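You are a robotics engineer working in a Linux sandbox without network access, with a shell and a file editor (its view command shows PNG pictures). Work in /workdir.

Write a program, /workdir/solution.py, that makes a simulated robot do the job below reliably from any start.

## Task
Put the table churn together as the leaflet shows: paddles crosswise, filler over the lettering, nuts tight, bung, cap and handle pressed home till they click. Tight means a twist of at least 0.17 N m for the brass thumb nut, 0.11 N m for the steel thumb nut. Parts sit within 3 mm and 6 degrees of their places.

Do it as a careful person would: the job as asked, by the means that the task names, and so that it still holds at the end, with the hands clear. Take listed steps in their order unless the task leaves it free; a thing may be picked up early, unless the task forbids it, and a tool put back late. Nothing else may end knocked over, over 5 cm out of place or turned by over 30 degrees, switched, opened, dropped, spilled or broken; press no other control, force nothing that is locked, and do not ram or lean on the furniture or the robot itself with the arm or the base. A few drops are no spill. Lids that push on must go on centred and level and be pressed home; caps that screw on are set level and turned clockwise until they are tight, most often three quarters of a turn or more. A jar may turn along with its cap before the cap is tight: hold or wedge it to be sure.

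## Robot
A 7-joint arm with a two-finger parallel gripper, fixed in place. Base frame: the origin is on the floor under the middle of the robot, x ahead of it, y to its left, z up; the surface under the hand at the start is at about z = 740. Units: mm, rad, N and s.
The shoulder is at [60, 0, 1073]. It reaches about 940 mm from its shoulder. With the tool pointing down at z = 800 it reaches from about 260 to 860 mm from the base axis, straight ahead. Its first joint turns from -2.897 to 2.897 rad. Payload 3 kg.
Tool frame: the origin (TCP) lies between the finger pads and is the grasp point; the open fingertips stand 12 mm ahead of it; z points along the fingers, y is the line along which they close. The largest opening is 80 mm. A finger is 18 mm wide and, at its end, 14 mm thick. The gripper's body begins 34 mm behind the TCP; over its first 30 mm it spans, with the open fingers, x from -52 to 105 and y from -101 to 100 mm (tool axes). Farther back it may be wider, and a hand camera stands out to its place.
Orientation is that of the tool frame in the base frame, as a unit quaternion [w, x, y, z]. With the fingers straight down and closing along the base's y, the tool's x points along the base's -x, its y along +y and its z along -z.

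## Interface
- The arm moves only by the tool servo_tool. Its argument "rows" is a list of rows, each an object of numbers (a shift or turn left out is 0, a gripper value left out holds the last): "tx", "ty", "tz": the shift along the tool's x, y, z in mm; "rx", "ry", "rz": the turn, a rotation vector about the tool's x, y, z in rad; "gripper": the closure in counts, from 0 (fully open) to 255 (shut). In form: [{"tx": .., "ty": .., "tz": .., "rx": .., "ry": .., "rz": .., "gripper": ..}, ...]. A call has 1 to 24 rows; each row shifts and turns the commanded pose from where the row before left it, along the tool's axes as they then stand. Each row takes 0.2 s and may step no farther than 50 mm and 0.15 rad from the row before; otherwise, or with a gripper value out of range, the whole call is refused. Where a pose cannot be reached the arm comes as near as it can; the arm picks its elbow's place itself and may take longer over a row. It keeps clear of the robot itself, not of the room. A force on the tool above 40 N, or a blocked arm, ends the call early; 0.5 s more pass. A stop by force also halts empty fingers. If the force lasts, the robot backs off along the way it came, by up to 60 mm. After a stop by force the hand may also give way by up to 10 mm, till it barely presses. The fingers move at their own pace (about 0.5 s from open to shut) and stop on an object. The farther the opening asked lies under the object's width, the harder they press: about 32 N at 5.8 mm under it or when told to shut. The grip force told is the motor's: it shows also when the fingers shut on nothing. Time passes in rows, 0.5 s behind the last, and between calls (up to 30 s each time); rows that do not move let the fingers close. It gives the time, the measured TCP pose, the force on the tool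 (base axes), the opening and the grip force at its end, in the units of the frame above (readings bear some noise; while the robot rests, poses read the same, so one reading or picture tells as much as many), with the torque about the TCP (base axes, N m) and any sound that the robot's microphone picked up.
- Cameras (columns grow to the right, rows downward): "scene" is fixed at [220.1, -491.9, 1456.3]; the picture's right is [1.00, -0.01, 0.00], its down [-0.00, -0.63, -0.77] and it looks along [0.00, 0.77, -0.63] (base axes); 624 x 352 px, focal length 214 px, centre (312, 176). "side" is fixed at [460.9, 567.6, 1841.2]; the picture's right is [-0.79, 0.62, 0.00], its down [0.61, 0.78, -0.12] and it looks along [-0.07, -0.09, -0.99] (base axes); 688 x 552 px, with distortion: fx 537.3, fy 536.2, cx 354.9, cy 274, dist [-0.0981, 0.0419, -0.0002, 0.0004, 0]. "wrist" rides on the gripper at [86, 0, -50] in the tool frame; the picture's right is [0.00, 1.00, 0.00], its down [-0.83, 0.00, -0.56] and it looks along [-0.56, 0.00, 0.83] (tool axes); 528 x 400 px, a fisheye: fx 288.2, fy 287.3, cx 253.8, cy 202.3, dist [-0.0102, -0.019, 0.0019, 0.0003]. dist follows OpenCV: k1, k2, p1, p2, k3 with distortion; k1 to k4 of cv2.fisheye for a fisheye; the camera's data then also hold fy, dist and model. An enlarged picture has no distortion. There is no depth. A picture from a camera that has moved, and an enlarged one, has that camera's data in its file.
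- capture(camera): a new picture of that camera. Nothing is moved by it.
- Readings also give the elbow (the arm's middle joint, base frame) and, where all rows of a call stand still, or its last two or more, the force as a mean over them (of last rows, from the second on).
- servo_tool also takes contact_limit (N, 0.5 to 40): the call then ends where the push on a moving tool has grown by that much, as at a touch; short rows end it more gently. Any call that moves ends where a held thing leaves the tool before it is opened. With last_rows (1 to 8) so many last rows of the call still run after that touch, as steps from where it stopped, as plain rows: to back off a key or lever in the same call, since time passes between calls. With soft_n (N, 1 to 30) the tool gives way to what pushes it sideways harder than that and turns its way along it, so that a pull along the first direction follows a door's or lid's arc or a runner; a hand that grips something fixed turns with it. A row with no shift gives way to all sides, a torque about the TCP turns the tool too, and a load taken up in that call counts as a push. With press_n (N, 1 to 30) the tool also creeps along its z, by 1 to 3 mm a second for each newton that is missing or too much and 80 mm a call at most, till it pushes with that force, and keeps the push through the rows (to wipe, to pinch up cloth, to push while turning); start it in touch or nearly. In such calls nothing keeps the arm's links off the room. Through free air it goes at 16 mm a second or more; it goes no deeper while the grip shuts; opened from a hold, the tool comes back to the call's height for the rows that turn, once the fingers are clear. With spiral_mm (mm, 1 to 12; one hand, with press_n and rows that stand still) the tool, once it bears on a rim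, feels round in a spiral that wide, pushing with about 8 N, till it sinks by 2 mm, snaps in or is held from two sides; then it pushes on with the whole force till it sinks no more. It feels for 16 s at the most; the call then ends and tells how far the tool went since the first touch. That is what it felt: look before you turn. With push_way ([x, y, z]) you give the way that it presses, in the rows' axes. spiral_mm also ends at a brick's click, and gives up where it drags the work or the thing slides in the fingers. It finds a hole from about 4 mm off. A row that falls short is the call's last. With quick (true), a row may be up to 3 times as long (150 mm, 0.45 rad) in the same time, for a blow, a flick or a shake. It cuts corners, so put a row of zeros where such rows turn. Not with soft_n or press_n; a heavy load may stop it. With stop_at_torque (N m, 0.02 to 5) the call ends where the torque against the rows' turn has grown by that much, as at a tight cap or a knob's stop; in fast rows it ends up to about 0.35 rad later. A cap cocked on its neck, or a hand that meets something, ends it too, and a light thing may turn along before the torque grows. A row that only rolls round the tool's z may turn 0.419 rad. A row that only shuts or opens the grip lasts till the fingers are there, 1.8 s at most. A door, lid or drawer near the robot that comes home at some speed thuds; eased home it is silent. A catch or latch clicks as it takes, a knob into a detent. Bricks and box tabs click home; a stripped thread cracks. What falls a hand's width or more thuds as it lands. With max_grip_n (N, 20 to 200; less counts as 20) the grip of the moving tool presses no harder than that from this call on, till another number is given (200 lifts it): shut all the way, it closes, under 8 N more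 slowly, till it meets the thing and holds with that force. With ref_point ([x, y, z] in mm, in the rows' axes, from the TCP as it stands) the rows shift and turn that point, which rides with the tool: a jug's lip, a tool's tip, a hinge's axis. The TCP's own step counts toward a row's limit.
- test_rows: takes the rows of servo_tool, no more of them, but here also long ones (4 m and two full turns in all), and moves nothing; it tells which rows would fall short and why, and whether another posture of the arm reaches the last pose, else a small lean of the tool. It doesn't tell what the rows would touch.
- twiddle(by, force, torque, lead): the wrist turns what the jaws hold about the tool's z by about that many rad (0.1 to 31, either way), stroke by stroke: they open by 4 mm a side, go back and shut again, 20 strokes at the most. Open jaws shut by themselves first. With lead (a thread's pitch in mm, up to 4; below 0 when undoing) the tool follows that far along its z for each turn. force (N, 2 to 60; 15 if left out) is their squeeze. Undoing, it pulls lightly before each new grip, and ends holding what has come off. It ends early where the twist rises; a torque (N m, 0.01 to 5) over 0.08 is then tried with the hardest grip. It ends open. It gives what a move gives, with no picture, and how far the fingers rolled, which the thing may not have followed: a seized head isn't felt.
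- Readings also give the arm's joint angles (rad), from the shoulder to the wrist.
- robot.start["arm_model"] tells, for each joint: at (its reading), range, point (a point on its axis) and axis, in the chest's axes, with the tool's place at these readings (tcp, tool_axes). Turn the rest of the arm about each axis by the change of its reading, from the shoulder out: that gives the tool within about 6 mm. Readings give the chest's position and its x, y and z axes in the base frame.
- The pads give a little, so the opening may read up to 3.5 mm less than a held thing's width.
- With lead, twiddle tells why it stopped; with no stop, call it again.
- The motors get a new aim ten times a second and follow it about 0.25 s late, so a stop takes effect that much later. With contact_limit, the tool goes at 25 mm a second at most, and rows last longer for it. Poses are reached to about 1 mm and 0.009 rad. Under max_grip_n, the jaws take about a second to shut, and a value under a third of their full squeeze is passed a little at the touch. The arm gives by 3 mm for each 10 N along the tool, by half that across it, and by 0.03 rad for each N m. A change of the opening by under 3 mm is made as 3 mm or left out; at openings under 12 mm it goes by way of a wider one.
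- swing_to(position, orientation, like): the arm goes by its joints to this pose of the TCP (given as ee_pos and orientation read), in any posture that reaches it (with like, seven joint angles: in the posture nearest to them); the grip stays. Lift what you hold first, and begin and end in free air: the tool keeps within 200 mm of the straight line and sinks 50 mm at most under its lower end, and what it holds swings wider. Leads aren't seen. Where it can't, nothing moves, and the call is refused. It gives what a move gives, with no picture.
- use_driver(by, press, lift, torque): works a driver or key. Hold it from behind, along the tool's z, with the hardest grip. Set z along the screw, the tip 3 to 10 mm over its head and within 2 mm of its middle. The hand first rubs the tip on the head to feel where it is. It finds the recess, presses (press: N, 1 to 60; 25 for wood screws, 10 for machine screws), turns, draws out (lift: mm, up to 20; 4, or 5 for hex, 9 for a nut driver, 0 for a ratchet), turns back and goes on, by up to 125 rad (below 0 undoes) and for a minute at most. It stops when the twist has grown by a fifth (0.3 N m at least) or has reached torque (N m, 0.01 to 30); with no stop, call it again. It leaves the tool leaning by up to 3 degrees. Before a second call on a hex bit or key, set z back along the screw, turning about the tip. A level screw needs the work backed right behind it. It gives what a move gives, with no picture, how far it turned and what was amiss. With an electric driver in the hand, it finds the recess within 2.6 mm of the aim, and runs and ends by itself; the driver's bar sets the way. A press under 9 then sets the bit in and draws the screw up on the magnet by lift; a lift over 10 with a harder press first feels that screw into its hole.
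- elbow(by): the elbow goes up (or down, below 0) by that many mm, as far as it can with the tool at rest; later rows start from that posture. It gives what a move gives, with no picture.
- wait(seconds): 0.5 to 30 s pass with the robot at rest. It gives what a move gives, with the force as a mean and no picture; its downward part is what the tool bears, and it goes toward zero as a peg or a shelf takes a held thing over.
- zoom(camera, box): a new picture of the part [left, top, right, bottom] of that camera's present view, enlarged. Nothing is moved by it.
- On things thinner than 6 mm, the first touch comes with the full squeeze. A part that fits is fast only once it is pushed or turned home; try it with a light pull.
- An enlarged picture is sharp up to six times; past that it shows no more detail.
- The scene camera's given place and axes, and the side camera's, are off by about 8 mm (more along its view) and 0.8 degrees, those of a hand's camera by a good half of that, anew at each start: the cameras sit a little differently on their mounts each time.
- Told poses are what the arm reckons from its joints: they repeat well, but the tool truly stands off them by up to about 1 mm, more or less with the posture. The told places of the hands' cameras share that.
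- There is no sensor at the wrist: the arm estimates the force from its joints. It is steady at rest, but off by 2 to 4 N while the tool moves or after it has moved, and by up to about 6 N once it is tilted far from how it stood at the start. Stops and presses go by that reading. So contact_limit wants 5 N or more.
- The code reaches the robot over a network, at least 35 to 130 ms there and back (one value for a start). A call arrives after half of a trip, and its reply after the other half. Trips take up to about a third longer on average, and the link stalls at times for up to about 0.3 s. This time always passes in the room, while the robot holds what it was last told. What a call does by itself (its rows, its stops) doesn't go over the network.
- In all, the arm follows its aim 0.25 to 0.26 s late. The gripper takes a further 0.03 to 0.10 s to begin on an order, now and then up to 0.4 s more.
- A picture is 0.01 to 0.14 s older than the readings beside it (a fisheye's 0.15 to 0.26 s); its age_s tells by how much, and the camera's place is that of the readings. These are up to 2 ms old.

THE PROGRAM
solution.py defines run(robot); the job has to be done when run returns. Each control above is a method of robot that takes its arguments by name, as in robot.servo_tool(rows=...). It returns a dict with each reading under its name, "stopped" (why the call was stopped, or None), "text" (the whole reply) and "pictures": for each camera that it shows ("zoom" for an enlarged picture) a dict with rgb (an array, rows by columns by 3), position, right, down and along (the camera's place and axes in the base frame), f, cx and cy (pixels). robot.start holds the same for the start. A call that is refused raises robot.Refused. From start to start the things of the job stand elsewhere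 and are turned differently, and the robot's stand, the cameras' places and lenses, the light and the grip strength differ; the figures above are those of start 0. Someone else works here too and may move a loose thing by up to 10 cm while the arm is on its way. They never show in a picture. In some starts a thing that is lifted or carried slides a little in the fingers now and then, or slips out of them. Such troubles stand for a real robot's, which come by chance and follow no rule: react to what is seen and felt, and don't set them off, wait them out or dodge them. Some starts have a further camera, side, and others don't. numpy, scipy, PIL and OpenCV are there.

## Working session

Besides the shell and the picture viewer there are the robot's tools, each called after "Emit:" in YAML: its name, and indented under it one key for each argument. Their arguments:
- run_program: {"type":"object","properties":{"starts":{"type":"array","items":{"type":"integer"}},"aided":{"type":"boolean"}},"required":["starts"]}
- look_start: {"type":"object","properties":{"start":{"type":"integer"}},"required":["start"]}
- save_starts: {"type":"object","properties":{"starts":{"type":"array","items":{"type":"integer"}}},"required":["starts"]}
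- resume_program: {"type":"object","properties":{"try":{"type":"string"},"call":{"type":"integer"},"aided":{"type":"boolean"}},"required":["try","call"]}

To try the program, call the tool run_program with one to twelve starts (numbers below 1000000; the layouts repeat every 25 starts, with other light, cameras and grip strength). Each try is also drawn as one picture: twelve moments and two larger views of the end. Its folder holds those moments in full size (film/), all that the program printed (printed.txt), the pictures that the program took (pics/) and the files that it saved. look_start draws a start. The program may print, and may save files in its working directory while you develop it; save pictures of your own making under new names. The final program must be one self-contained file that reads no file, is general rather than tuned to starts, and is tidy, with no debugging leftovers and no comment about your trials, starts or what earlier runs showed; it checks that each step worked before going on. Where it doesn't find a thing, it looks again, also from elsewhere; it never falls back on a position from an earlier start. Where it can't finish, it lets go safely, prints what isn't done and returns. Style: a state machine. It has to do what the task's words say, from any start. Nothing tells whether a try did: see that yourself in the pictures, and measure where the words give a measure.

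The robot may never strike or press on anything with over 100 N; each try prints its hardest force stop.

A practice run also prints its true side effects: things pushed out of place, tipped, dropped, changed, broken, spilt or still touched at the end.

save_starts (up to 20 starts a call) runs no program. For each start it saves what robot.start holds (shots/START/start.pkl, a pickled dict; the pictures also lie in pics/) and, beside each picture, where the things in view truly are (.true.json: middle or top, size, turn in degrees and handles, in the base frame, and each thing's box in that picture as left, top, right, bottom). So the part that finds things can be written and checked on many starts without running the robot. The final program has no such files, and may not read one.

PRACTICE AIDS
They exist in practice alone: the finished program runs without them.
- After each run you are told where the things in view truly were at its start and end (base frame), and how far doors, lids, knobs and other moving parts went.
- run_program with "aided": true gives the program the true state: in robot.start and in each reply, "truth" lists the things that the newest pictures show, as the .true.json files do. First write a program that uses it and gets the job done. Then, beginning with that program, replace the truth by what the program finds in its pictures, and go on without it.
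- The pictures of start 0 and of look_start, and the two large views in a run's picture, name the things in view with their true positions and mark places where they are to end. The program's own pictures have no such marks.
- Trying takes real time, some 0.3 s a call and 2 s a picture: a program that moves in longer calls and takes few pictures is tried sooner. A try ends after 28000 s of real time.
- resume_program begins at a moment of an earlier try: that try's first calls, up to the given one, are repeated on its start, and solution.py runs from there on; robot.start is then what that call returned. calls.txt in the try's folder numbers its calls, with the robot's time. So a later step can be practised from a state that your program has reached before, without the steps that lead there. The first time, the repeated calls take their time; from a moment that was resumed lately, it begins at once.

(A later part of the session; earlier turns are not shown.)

View /tmp/m.png

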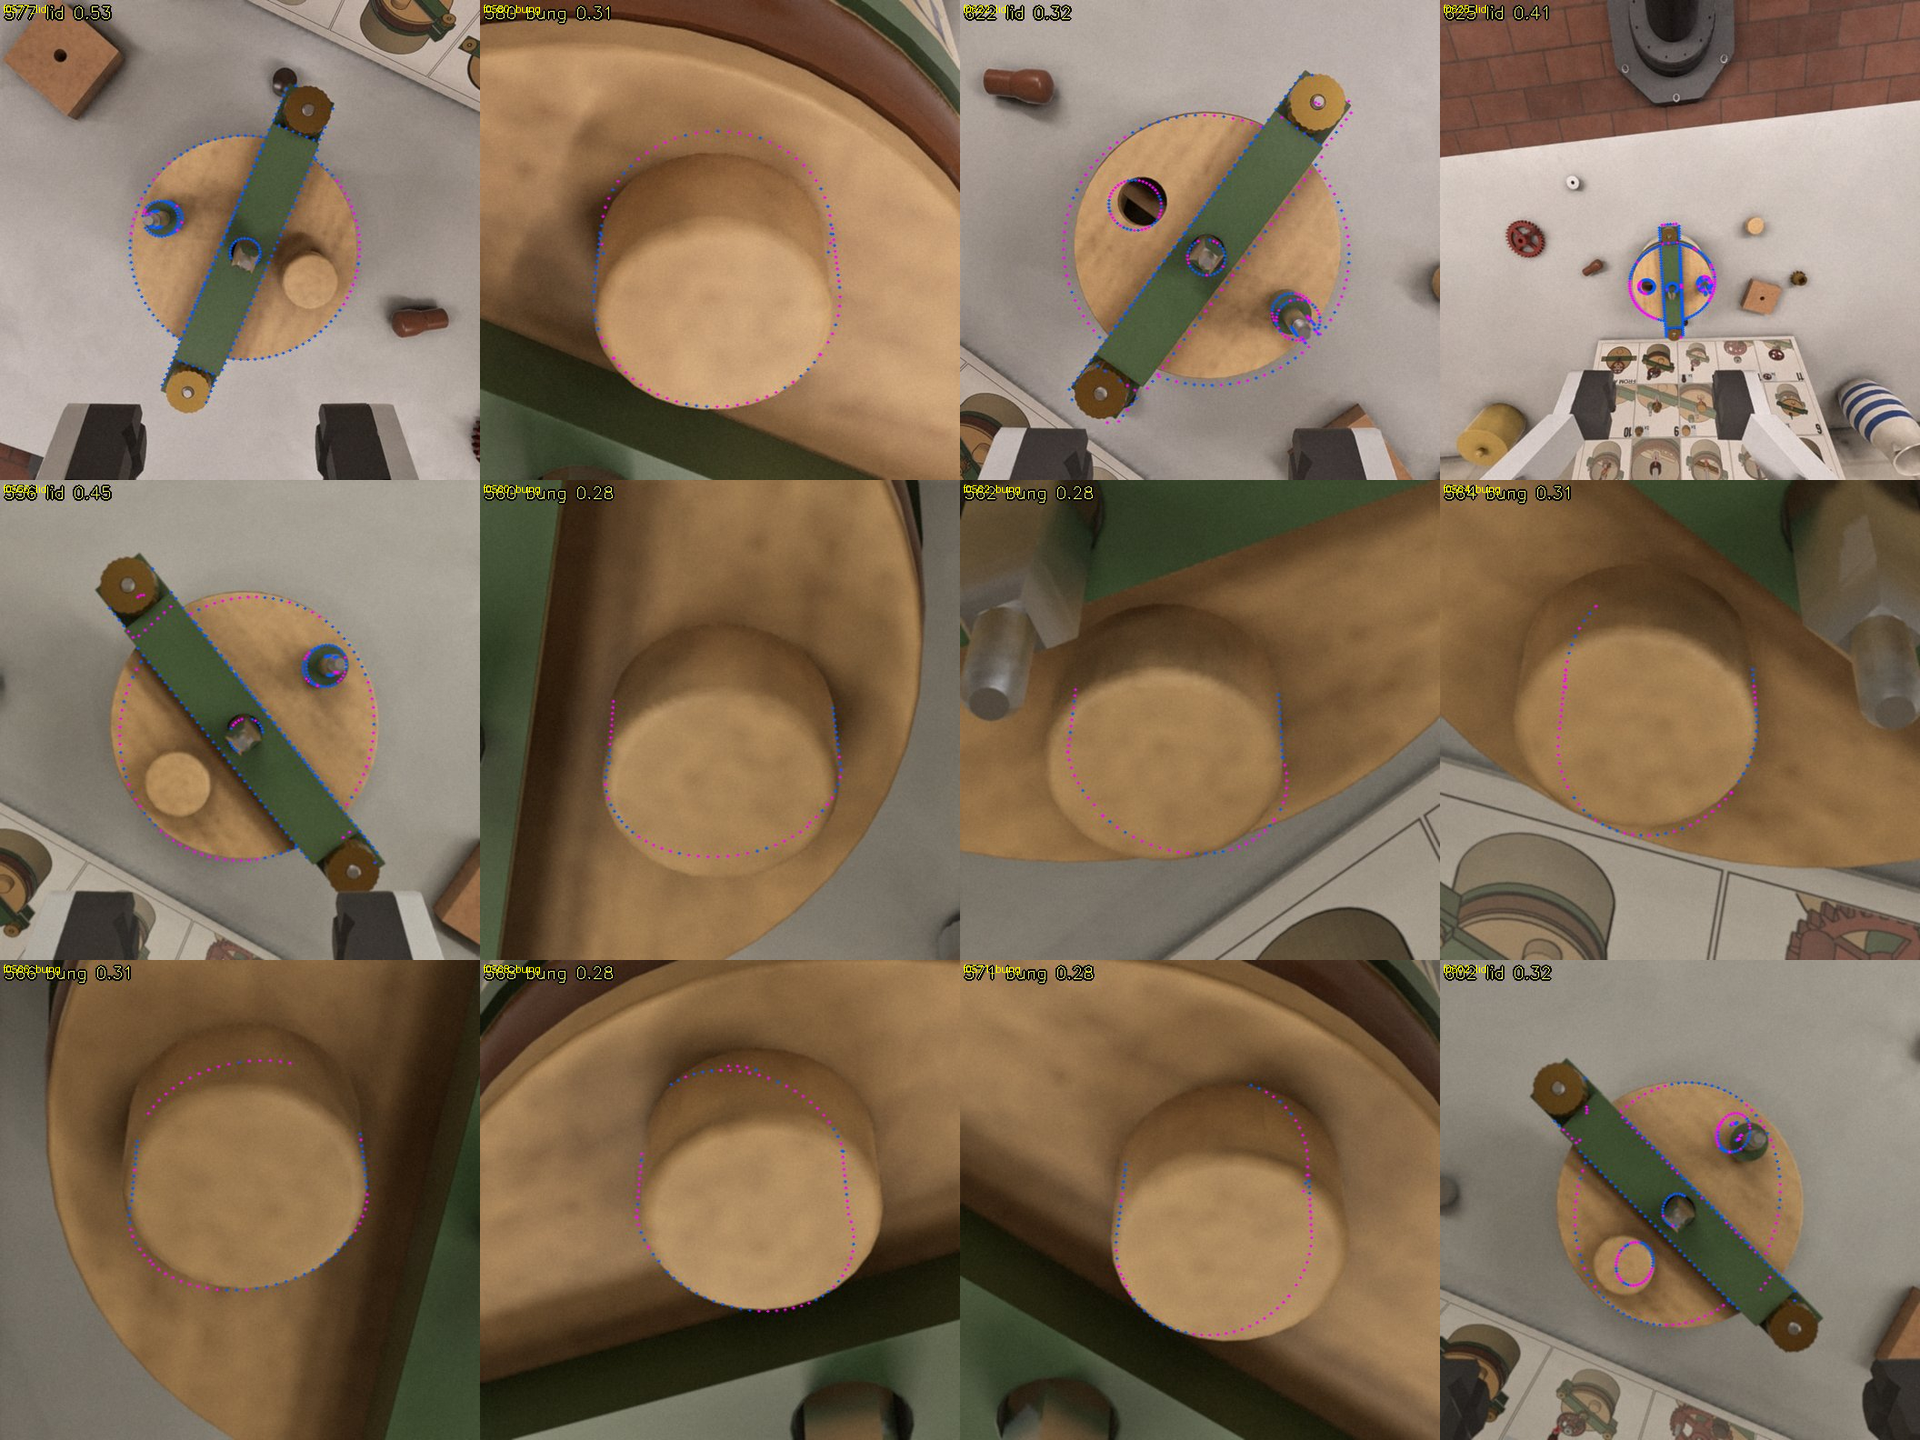

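```bash
cd /workdir; sed -n 84,135p runs/028_start9/log.txt | cut -c1-200; echo ---7; sed -n 160,174p runs/028_start7/log.txt | cut -c1-260; echo ---10; sed -n 200,206p runs/028_start10/log.txt | cut -c1-200; sed -n 218,237p runs/028_start10/log.txt | cut -c1-200; echo ---15; sed -n 149,168p runs/028_start15/log.txt | cut -c1-200
```

```text
   fit#215 lid 0.58 [158.71 570.59 769.39] yaw 138.6 tilt 1.1 (0.1s)
   held True [ 10.96 -39.38 -45.81] yaw 31.1 tilt 18.8 rot [-0.011  0.008  0.006] moved [ 0.14 -0.48  0.46]
   #217 servo_tool {'contact_limit': 5}  p=[128.6, 535.3, 779.4] F=[-0.5, 0.6, -2.2] M=[-0.2, 0.24, 0.22] w=7.7  stopped in row 10: TOUCH
   #219 servo_tool  [201] p=[128.7, 536.3, 780.6] F=[-0.3, 0.2, 0.3] M=[0.11, -0.01, 0.16] w=16.8  
== pick [lid] call 221 t=463 wall=491
   #222 servo_tool  [143] p=[130.4, 528.3, 834.4] F=[0.9, 0.7, 1.0] M=[-0.24, 0.16, -0.01] w=34.8  
   fit#225 lid 0.65 [158.96 571.43 739.94] yaw 138.9 tilt 0.0 (0.2s)
   #228 servo_tool  [255] p=[181.1, 551.0, 762.2] F=[-0.5, 1.0, -0.5] M=[-0.01, 0.04, 0.14] w=25.9  
   #229 servo_tool   p=[181.8, 552.1, 790.3] F=[2.0, 0.3, -2.0] M=[-0.08, 0.21, -0.01] w=0.0  stopped in row 6: the held thing left the tool; the commanded pose is now the measured one
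lid: a move was stopped: stopped in row 6: the held thing left the tool; the commanded pose is now the measured one
== recover [lid] call 229 t=476 wall=503
   #230 wait {'seconds': 1.5}  p=[181.6, 552.2, 790.1] F=[2.0, 0.2, -1.7] M=[-0.16, 0.22, -0.06] w=0.0  
   #231 servo_tool  [143] p=[181.6, 552.2, 790.1] F=[2.0, 0.2, -1.6] M=[-0.17, 0.21, -0.05] w=35.0  
== survey [lid] call 232 t=482 wall=508
   #233 servo_tool  [0] p=[182.0, 551.7, 889.6] F=[1.5, 0.4, 0.2] M=[0.11, 0.15, 0.04] w=79.9  
   #235 swing_to {'q': [1.778, 0.157, -0.234, 1.946, -0.543, 1.213, -1.143]}  p=[157.8, 564.4, 1055.0] F=[0.8, -0.9, 0.1] M=[0.09, 0.09, 0.15] w=79.9  
   fit#265 crock 0.73 [542.03 290.44 740.23] yaw -143.6 tilt 0.0 (0.2s)
   patch#268 A=14108 [158. 573.] ('churn lid', 2) [ 0.15  0.27 -0.03] lid=0.71/t0.0 1.2s
== pick [lid] call 268 t=547 wall=563
   #269 servo_tool  [143] p=[195.6, 525.4, 1068.3] F=[0.7, -0.3, -1.3] M=[-0.08, 0.35, 0.18] w=35.3  
   fit#272 lid 0.66 [160.04 571.49 739.85] yaw 139.8 tilt 0.0 (0.2s)
   #275 servo_tool  [255] p=[182.6, 552.1, 761.8] F=[-1.2, 0.8, -0.1] M=[-0.14, 0.11, 0.1] w=25.9  
== mount [lid] call 276 t=563 wall=577
   #277 servo_tool   p=[183.0, 551.4, 899.9] F=[-0.5, 0.3, -0.4] M=[0.01, 0.12, -0.16] w=0.0  stopped in row 4: the held thing left the tool; the commanded pose is now the measured one
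lid: a move was stopped: stopped in row 4: the held thing left the tool; the commanded pose is now the measured one
== recover [lid] call 277 t=564 wall=579
   #278 wait {'seconds': 1.5}  p=[183.0, 551.5, 900.1] F=[0.0, 0.1, -0.3] M=[0.07, 0.2, -0.18] w=0.0  
   #279 servo_tool  [143] p=[183.0, 551.5, 900.1] F=[0.0, 0.0, -0.4] M=[0.09, 0.21, -0.19] w=35.0  
== survey [lid] call 280 t=571 wall=583
   #281 servo_tool  [0] p=[183.7, 551.9, 999.5] F=[-0.2, 0.5, -0.6] M=[-0.14, 0.27, -0.01] w=79.7  
   #283 swing_to {'q': [1.801, 0.155, -0.26, 1.95, -0.536, 1.208, -1.145]}  p=[158.7, 564.1, 1054.6] F=[0.3, -0.3, -1.2] M=[0.04, 0.2, 0.26] w=79.7  
   fit#312 crock 0.65 [542.2  290.67 740.3 ] yaw -143.7 tilt 0.0 (0.3s)
   patch#316 A=14980 [162. 576.] ('churn lid', 2) [ 0.16  0.26 -0.04] lid=0.74/t0.0 1.3s
== pick [lid] call 316 t=641 wall=640
   #317 servo_tool  [143] p=[200.4, 529.0, 1066.1] F=[1.5, -1.1, -0.9] M=[0.1, 0.26, -0.01] w=35.0  
   fit#320 lid 0.65 [161.13 573.66 739.97] yaw 136.5 tilt 0.0 (0.2s)
   #323 servo_tool  [255] p=[182.8, 552.7, 760.8] F=[0.3, -0.8, 0.2] M=[0.03, 0.05, 0.19] w=25.9  
   #324 servo_tool   p=[183.0, 553.1, 790.9] F=[1.2, -0.1, 0.2] M=[-0.17, 0.19, 0.24] w=0.0  stopped in row 8: the held thing left the tool; the commanded pose is now the measured one
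lid: a move was stopped: stopped in row 8: the held thing left the tool; the commanded pose is now the measured one
== recover [lid] call 324 t=657 wall=652
   #325 wait {'seconds': 1.5}  p=[183.0, 553.1, 790.9] F=[1.4, -0.1, 0.4] M=[-0.16, 0.2, 0.24] w=0.0  
   #326 servo_tool  [143] p=[182.9, 553.1, 790.9] F=[1.3, -0.1, 0.2] M=[-0.16, 0.2, 0.24] w=35.0  
== survey [lid] call 327 t=663 wall=657
   #328 servo_tool  [0] p=[182.8, 552.8, 890.3] F=[0.0, 0.2, -1.4] M=[-0.05, -0.01, 0.1] w=79.7  
   #330 swing_to {'q': [1.792, 0.157, -0.25, 1.944, -0.531, 1.213, -1.148]}  p=[158.1, 563.9, 1055.1] F=[-0.1, -0.9, -1.0] M=[0.28, 0.05, 0.19] w=79.7  
   fit#359 crock 0.70 [542.35 290.43 740.42] yaw -143.7 tilt 0.0 (0.2s)
   patch#363 A=14392 [160. 575.] ('churn lid', 2) [ 0.17  0.27 -0.07] lid=0.73/t0.0 1.4s
== pick [lid] call 363 t=733 wall=713
   #364 servo_tool  [143] p=[196.2, 526.5, 1066.9] F=[0.9, -0.3, -1.2] M=[0.08, 0.21, 0.13] w=34.6  
   fit#367 lid 0.65 [161.48 572.59 739.84] yaw 136.5 tilt 0.0 (0.2s)
   #370 servo_tool  [255] p=[183.5, 551.3, 761.7] F=[0.0, 0.7, 0.7] M=[-0.15, 0.28, 0.05] w=25.9  
== mount [lid] call 371 t=748 wall=727
---7
   #331 servo_tool  [255, 152] p=[544.9, 393.4, 875.9] F=[-0.5, -0.1, -1.8] M=[-0.03, -0.14, 0.11] w=32.7  
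   #332 servo_tool  [255, 152] p=[545.3, 395.0, 875.5] F=[-0.3, -0.5, -1.5] M=[0.09, -0.19, 0.11] w=32.4  
   #333 servo_tool  [255, 152] p=[545.1, 393.7, 876.2] F=[-1.8, 0.7, -2.7] M=[-0.01, -0.1, 0.02] w=32.2  
   #334 servo_tool  [255, 152] p=[545.6, 393.6, 875.8] F=[-1.5, -0.5, -2.2] M=[0.16, -0.14, 0.05] w=32.2  
   #335 servo_tool  [255, 152] p=[545.3, 394.4, 875.5] F=[-0.8, 0.1, -3.1] M=[0.09, -0.1, 0.0] w=32.2  
   #336 servo_tool  [255, 152] p=[545.3, 393.4, 875.8] F=[-0.9, 0.8, -2.1] M=[-0.06, -0.14, -0.13] w=32.2  
   #344 twiddle {'by': 2.0, 'force': 25.0, 'torque': 0.1955, 'lead': 0.05}  p=[545.6, 393.8, 876.4] F=[-0.7, 2.3, -3.2] M=[-0.16, -0.12, -0.03] w=34.5 {'fingers rolled': 0.017, 'strokes': 2} the twist at the wrist rose to the torque asked for
   #346 twiddle {'by': 2.0, 'force': 25.0, 'torque': 0.2465, 'lead': 0.05}  p=[545.5, 394.1, 875.5] F=[-1.5, -0.2, -3.2] M=[0.15, -0.16, 0.1] w=34.5 {'fingers rolled': 0.192, 'strokes': 2} the twist at the wrist rose to the torque asked for
   fit#350 lid 0.63 [512.69 461.13 840.26] yaw 116.1 tilt 0.2 (0.3s)
   #351 servo_tool  [152] p=[508.2, 491.1, 1001.6] F=[-2.1, 1.8, -3.3] M=[-0.21, -0.24, 0.19] w=31.5  
   #355 servo_tool {'contact_limit': 5}  p=[478.3, 531.5, 875.1] F=[-3.3, 1.7, -0.6] M=[-0.07, -0.3, 0.16] w=31.5  stopped in row 8: TOUCH
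   #362 twiddle {'by': 2.0, 'force': 25.0, 'torque': 0.1955, 'lead': 0.05}  p=[478.9, 530.4, 876.4] F=[-0.1, 0.2, -3.0] M=[-0.04, -0.12, 0.06] w=34.5 {'fingers rolled': 1.414, 'strokes': 3} the twist at the wrist rose to the torque asked for
   #364 twiddle {'by': 2.0, 'force': 25.0, 'torque': 0.2465, 'lead': 0.05}  p=[473.5, 528.9, 880.2] F=[-1.8, -0.2, -0.8] M=[0.02, -0.21, 0.03] w=0.0 {'fingers rolled': 1.1, 'strokes': 2} the grip shut on nothing
second brass nut: the nut was not turned: the grip shut on nothing
== recover [second brass nut] call 364 t=903 wall=1182
---10
   #432 servo_tool  [255] p=[388.2, 292.1, 763.5] F=[0.0, 0.0, 1.1] M=[0.05, 0.02, 0.0] w=27.3  
== mount [bung] call 433 t=1049 wall=1365
   fit#438 bung 0.71 [525.04 384.53 870.47] yaw -48.1 tilt 0.2 (0.1s)
   held True [ -0.83  -0.05 -23.73] yaw -60.0 tilt 0.2 rot [-0.     0.002 -0.   ] moved [ 0.26  0.14 -0.24]
   fit#436 lid 0.57 [567.67 362.4  839.97] yaw -77.8 tilt 0.1 (0.3s)
   #443 servo_tool {'contact_limit': 7.0}  p=[532.3, 354.8, 870.5] F=[-0.7, 0.7, 2.6] M=[-0.15, -0.03, -0.03] w=27.3  stopped in row 10: TOUCH
   proud [ 0.3 -0.   1.7]
== recover [bung] call 458 t=1090 wall=1458
   #459 wait {'seconds': 1.5}  p=[535.1, 353.4, 885.0] F=[1.3, -1.1, 5.3] M=[-0.12, 0.08, 0.03] w=0.3  
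   #460 servo_tool  [134] p=[534.8, 354.2, 884.6] F=[1.1, 0.0, 2.0] M=[-0.02, 0.17, 0.05] w=38.1  
== rework [bung] call 461 t=1096 wall=1468
   fit#464 lid 0.70 [567.8  362.76 840.06] yaw -78.0 tilt 0.1 (0.3s)
   fit#467 bung 0.49 [532.07 355.57 847.15] yaw -48.0 tilt 2.0 (0.2s)
   check bung [0.02 0.84 7.03] yaw -0.0 tilt 1.9
   fit#472 bung 0.52 [532.58 355.67 847.97] yaw -48.0 tilt 1.4 (0.2s)
   check bung [0.29 1.28 7.85] yaw 0.0 tilt 1.3
   fit#478 bung 0.71 [532.49 355.55 847.85] yaw -48.0 tilt 2.1 (0.2s)
   check bung [0.31 1.14 7.73] yaw -0.0 tilt 2.0
== secure [bung] call 480 t=1134 wall=1500
   fit#483 lid 0.68 [567.7  362.54 840.1 ] yaw -78.0 tilt 0.1 (0.3s)
   #486 servo_tool  [255] p=[531.4, 355.6, 905.3] F=[0.1, 0.5, 1.3] M=[-0.11, 0.1, 0.05] w=0.0  
   #488 servo_tool {'contact_limit': 5}  p=[531.7, 354.9, 883.9] F=[0.5, -0.3, 2.5] M=[0.04, 0.1, -0.03] w=0.0  stopped in row 7: TOUCH
   #489 servo_tool {'press_n': 12.0}  p=[530.9, 354.8, 882.2] F=[-4.8, -3.6, 12.6] M=[-0.04, 0.19, -0.04] w=0.0  
   #490 servo_tool {'press_n': 18.0}  p=[530.5, 354.6, 881.7] F=[-6.8, -5.0, 17.1] M=[-0.04, 0.22, -0.02] w=0.0  
   #491 servo_tool {'press_n': 24.0}  p=[530.2, 354.4, 876.0] F=[-9.2, -6.6, 23.9] M=[-0.16, 0.33, -0.01] w=0.0 {'heard': 'snap'} 
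   #492 servo_tool {'press_n': 30.0}  p=[530.3, 354.4, 875.9] F=[-11.3, -8.0, 30.3] M=[-0.18, 0.36, -0.04] w=0.0  
bung: the arm fell short of its goal
---15
== pick [second brass nut] call 327 t=687 wall=782
   #328 servo_tool  [155] p=[507.5, 304.6, 969.3] F=[-0.3, 1.0, -1.4] M=[-0.26, -0.11, -0.12] w=32.6  
   fit#331 brass nut 0.15 [407.17 513.81 739.45] yaw -0.0 tilt 0.0 (0.1s)
   fit#331 brass nut 0.14 [410.86 512.83 753.36] yaw -32.9 tilt 180.0 (0.1s)
second brass nut: the part is not where it was seen
== recover [second brass nut] call 331 t=694 wall=788
   #332 wait {'seconds': 1.5}  p=[403.7, 505.8, 800.3] F=[1.0, -0.7, 1.7] M=[-0.16, 0.1, 0.08] w=32.6  
   #333 servo_tool  [151] p=[403.7, 505.8, 800.2] F=[1.0, -0.7, 1.9] M=[-0.15, 0.1, 0.08] w=32.6  
== survey [second brass nut] call 334 t=701 wall=793
   #335 servo_tool  [0] p=[403.8, 506.1, 899.6] F=[-0.1, -0.1, -1.9] M=[-0.12, 0.04, -0.21] w=79.8  
   #337 swing_to {'q': [1.244, 0.152, -0.065, 1.948, -0.564, 1.22, -1.119]}  p=[355.5, 489.5, 1053.8] F=[1.5, -0.8, 0.4] M=[0.14, 0.17, 0.04] w=79.8  
   fit#366 lid 0.67 [500.36 398.18 840.05] yaw -77.3 tilt 0.1 (0.3s)
   patch#371 A=80 [679. 482.] ('filler bung', 25) [ 0.02  0.03 -0.45] brass nut=0.13/t1.6 0.7s
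   patch#373 A=896 [432. 466.] ('brass thumb nut', 2) [ 0.28  0.71 -0.9 ] brass nut=0.55/t0.0 0.7s
== restage [second brass nut] call 373 t=771 wall=853
   #374 servo_tool  [155] p=[440.8, 409.9, 1041.7] F=[2.1, -0.3, -0.1] M=[-0.1, 0.18, -0.14] w=31.0  
   fit#378 brass nut 0.61 [430.83 464.5  740.11] yaw 0.0 tilt 0.0 (0.1s)
   fit#378 brass nut 0.34 [431.41 464.23 753.88] yaw -2.0 tilt 180.0 (0.1s)
   #381 servo_tool  [255] p=[429.5, 465.4, 757.0] F=[1.7, -0.6, 0.8] M=[0.0, 0.1, 0.08] w=21.6  
   fit#387 brass nut 0.66 [323.29 517.63 769.04] yaw 112.6 tilt 0.8 (0.2s)
```

```bash
cd /workdir; for s in 2 7 9 10 15; do echo "--- $s"; awk '/== mount \[lid\]/{f=1} /== pick \[first brass/{f=0} f' runs/028_start$s/log.txt | grep -E "held|proud|check |TOUCH|spiral" | cut -c1-170; done; grep -n "229\|^277\|^324" runs/028_start9/calls.txt | head; grep -h "proud\|check " runs/028_start{2,7,9,10,15}/log.txt | grep -v "==" | grep -v bung | sort | cut -c1-90 | awk 'NR%2==0' | head -60
```

```text
--- 2
   held True [ 29.9    0.06 -21.73] yaw -180.0 tilt 0.2 rot [-0.009  0.001 -0.001] moved [ 0.44 -0.07  0.  ]
   #256 servo_tool {'contact_limit': 7.0}  p=[563.2, 457.4, 861.6] F=[0.2, 1.4, -1.1] M=[-0.09, 0.0, -0.06] w=25.9  stopped in row 6: TOUCH
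   proud [-0.3  0.2  0.5]
== check [lid] call 258 t=533 wall=588
   check lid [0.04 0.13 0.37] yaw 0.1 tilt 0.1
--- 7
   held True [ 28.58   0.03 -26.16] yaw -180.0 tilt 5.7 rot [-0.002  0.101 -0.004] moved [0.94 0.17 4.51]
   #222 servo_tool {'contact_limit': 7.0}  p=[501.1, 490.4, 863.9] F=[-1.0, -0.8, -2.7] M=[0.18, -0.22, 0.07] w=25.8  stopped in row 6: TOUCH
   proud [0.3 0.6 0.7]
== check [lid] call 224 t=464 wall=532
   check lid [0.31 0.31 0.83] yaw 0.1 tilt 0.1
--- 9
   #277 servo_tool   p=[183.0, 551.4, 899.9] F=[-0.5, 0.3, -0.4] M=[0.01, 0.12, -0.16] w=0.0  stopped in row 4: the held thing left the tool; the commanded pose is now th
lid: a move was stopped: stopped in row 4: the held thing left the tool; the commanded pose is now the measured one
   #324 servo_tool   p=[183.0, 553.1, 790.9] F=[1.2, -0.1, 0.2] M=[-0.17, 0.19, 0.24] w=0.0  stopped in row 8: the held thing left the tool; the commanded pose is now the
lid: a move was stopped: stopped in row 8: the held thing left the tool; the commanded pose is now the measured one
   held True [ 30.88  -0.13 -22.09] yaw -0.0 tilt 0.1 rot [-0.007 -0.003 -0.003] moved [-0.3   0.37  0.27]
   #385 servo_tool {'contact_limit': 7.0}  p=[567.5, 309.1, 862.0] F=[-0.3, -0.1, -2.2] M=[0.19, 0.05, 0.09] w=25.9  stopped in row 6: TOUCH
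   proud [0.  0.4 0.6]
== check [lid] call 387 t=788 wall=786
   check lid [ 0.13 -0.4   0.59] yaw 0.0 tilt 0.2
--- 10
   held True [ 30.44  -0.1  -22.37] yaw -179.9 tilt 0.4 rot [ 0.003 -0.005 -0.001] moved [-0.59 -0.15  0.43]
   #252 servo_tool {'contact_limit': 7.0}  p=[576.5, 330.9, 862.1] F=[0.4, 0.8, -1.1] M=[-0.11, 0.1, -0.06] w=25.7  stopped in row 6: TOUCH
   proud [ 0.4 -0.7  0.2]
== check [lid] call 254 t=523 wall=583
   check lid [-0.07 -0.13  0.36] yaw 0.0 tilt 0.0
--- 15
   held True [ 29.87  -0.3  -23.18] yaw -180.0 tilt 1.8 rot [0.012 0.035 0.002] moved [0.1  0.28 1.9 ]
   #262 servo_tool {'contact_limit': 7.0}  p=[508.5, 369.9, 863.0] F=[0.4, -0.2, -0.4] M=[-0.13, -0.05, 0.04] w=25.7  stopped in row 7: TOUCH
   proud [-0.7  1.   0.7]
== check [lid] call 264 t=533 wall=590
   check lid [-0.32 -0.14  0.48] yaw -0.0 tilt 0.1
229:229 475.7 s servo_tool
277:277 564.4 s servo_tool
324:324 656.7 s servo_tool
   check brass nut [ 0.19  0.94 -0.2 ] yaw 0.0 tilt 0.2
   check brass nut [ 0.97 -0.4   0.44] yaw -0.0 tilt 0.7
   check brass nut [ 1.42 -0.36  0.72] yaw -0.0 tilt 0.5
   check brass nut [-0.59 -0.36  0.17] yaw 0.0 tilt 0.6
   check brass nut [-0.83 -0.58  0.83] yaw -0.0 tilt 0.5
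   check brass nut [-1.02 -0.97  0.38] yaw 0.0 tilt 0.2
   check brass nut [-1.25  0.08  0.28] yaw -0.0 tilt 0.2
   check brass nut [0.8  0.36 0.02] yaw 0.0 tilt 0.5
   check collar [-0.29  0.32  1.44] yaw 0.0 tilt 0.7
   check collar [0.06 0.43 0.69] yaw -0.0 tilt 0.7
   check lid [ 0.13 -0.4   0.59] yaw 0.0 tilt 0.2
   check lid [-0.32 -0.14  0.48] yaw -0.0 tilt 0.1
   check lid [0.31 0.31 0.83] yaw 0.1 tilt 0.1
   check paddle [ 0.14 -0.21  0.5 ] yaw -0.2 tilt 0.5
   check paddle [ 0.32 -0.17  0.11] yaw -0.8 tilt 0.4
   check paddle [ 0.47 -0.18  0.78] yaw -0.1 tilt 0.2
   check paddle [-0.57 -0.29  0.75] yaw 0.1 tilt 0.3
   check paddle [0.11 0.68 1.28] yaw -0.2 tilt 0.5
   check paddle [0.25 0.51 0.65] yaw -0.4 tilt 0.5
   check paddle [0.55 0.04 1.29] yaw -0.6 tilt 0.3
   check spindle [0. 0. 0.] yaw 0.0 tilt 0.0
   check spindle [0. 0. 0.] yaw 0.0 tilt 0.0
   check spindle [0. 0. 0.] yaw 0.0 tilt 0.0
   proud [ 0.  -0.3  0.2]
   proud [ 0.1  0.  -0.1]
   proud [ 0.2 -0.   0.5]
   proud [ 0.2 -0.5 -0.2]
   proud [ 0.3 -0.   1.7]
   proud [ 0.5 -0.1 -0.1]
   proud [ 0.8 -0.1 -0.8]
   proud [ 1.1  0.7 -0.6]
   proud [-0.   0.7 -1.1]
   proud [-0.1  0.1 -0.2]
   proud [-0.3  0.2  0.5]
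   proud [-0.4 -0.2  0.1]
   proud [-0.5 -0.1 -0.1]
   proud [-0.6 -0.   0.2]
   proud [-0.7  1.   0.7]
   proud [-0.8  0.1  0.2]
   proud [-1.3 -0.9  0.1]
   proud [0.  0.4 0.6]
   proud [0.3 0.6 0.7]
   proud [0.8 0.4 2.2]
```

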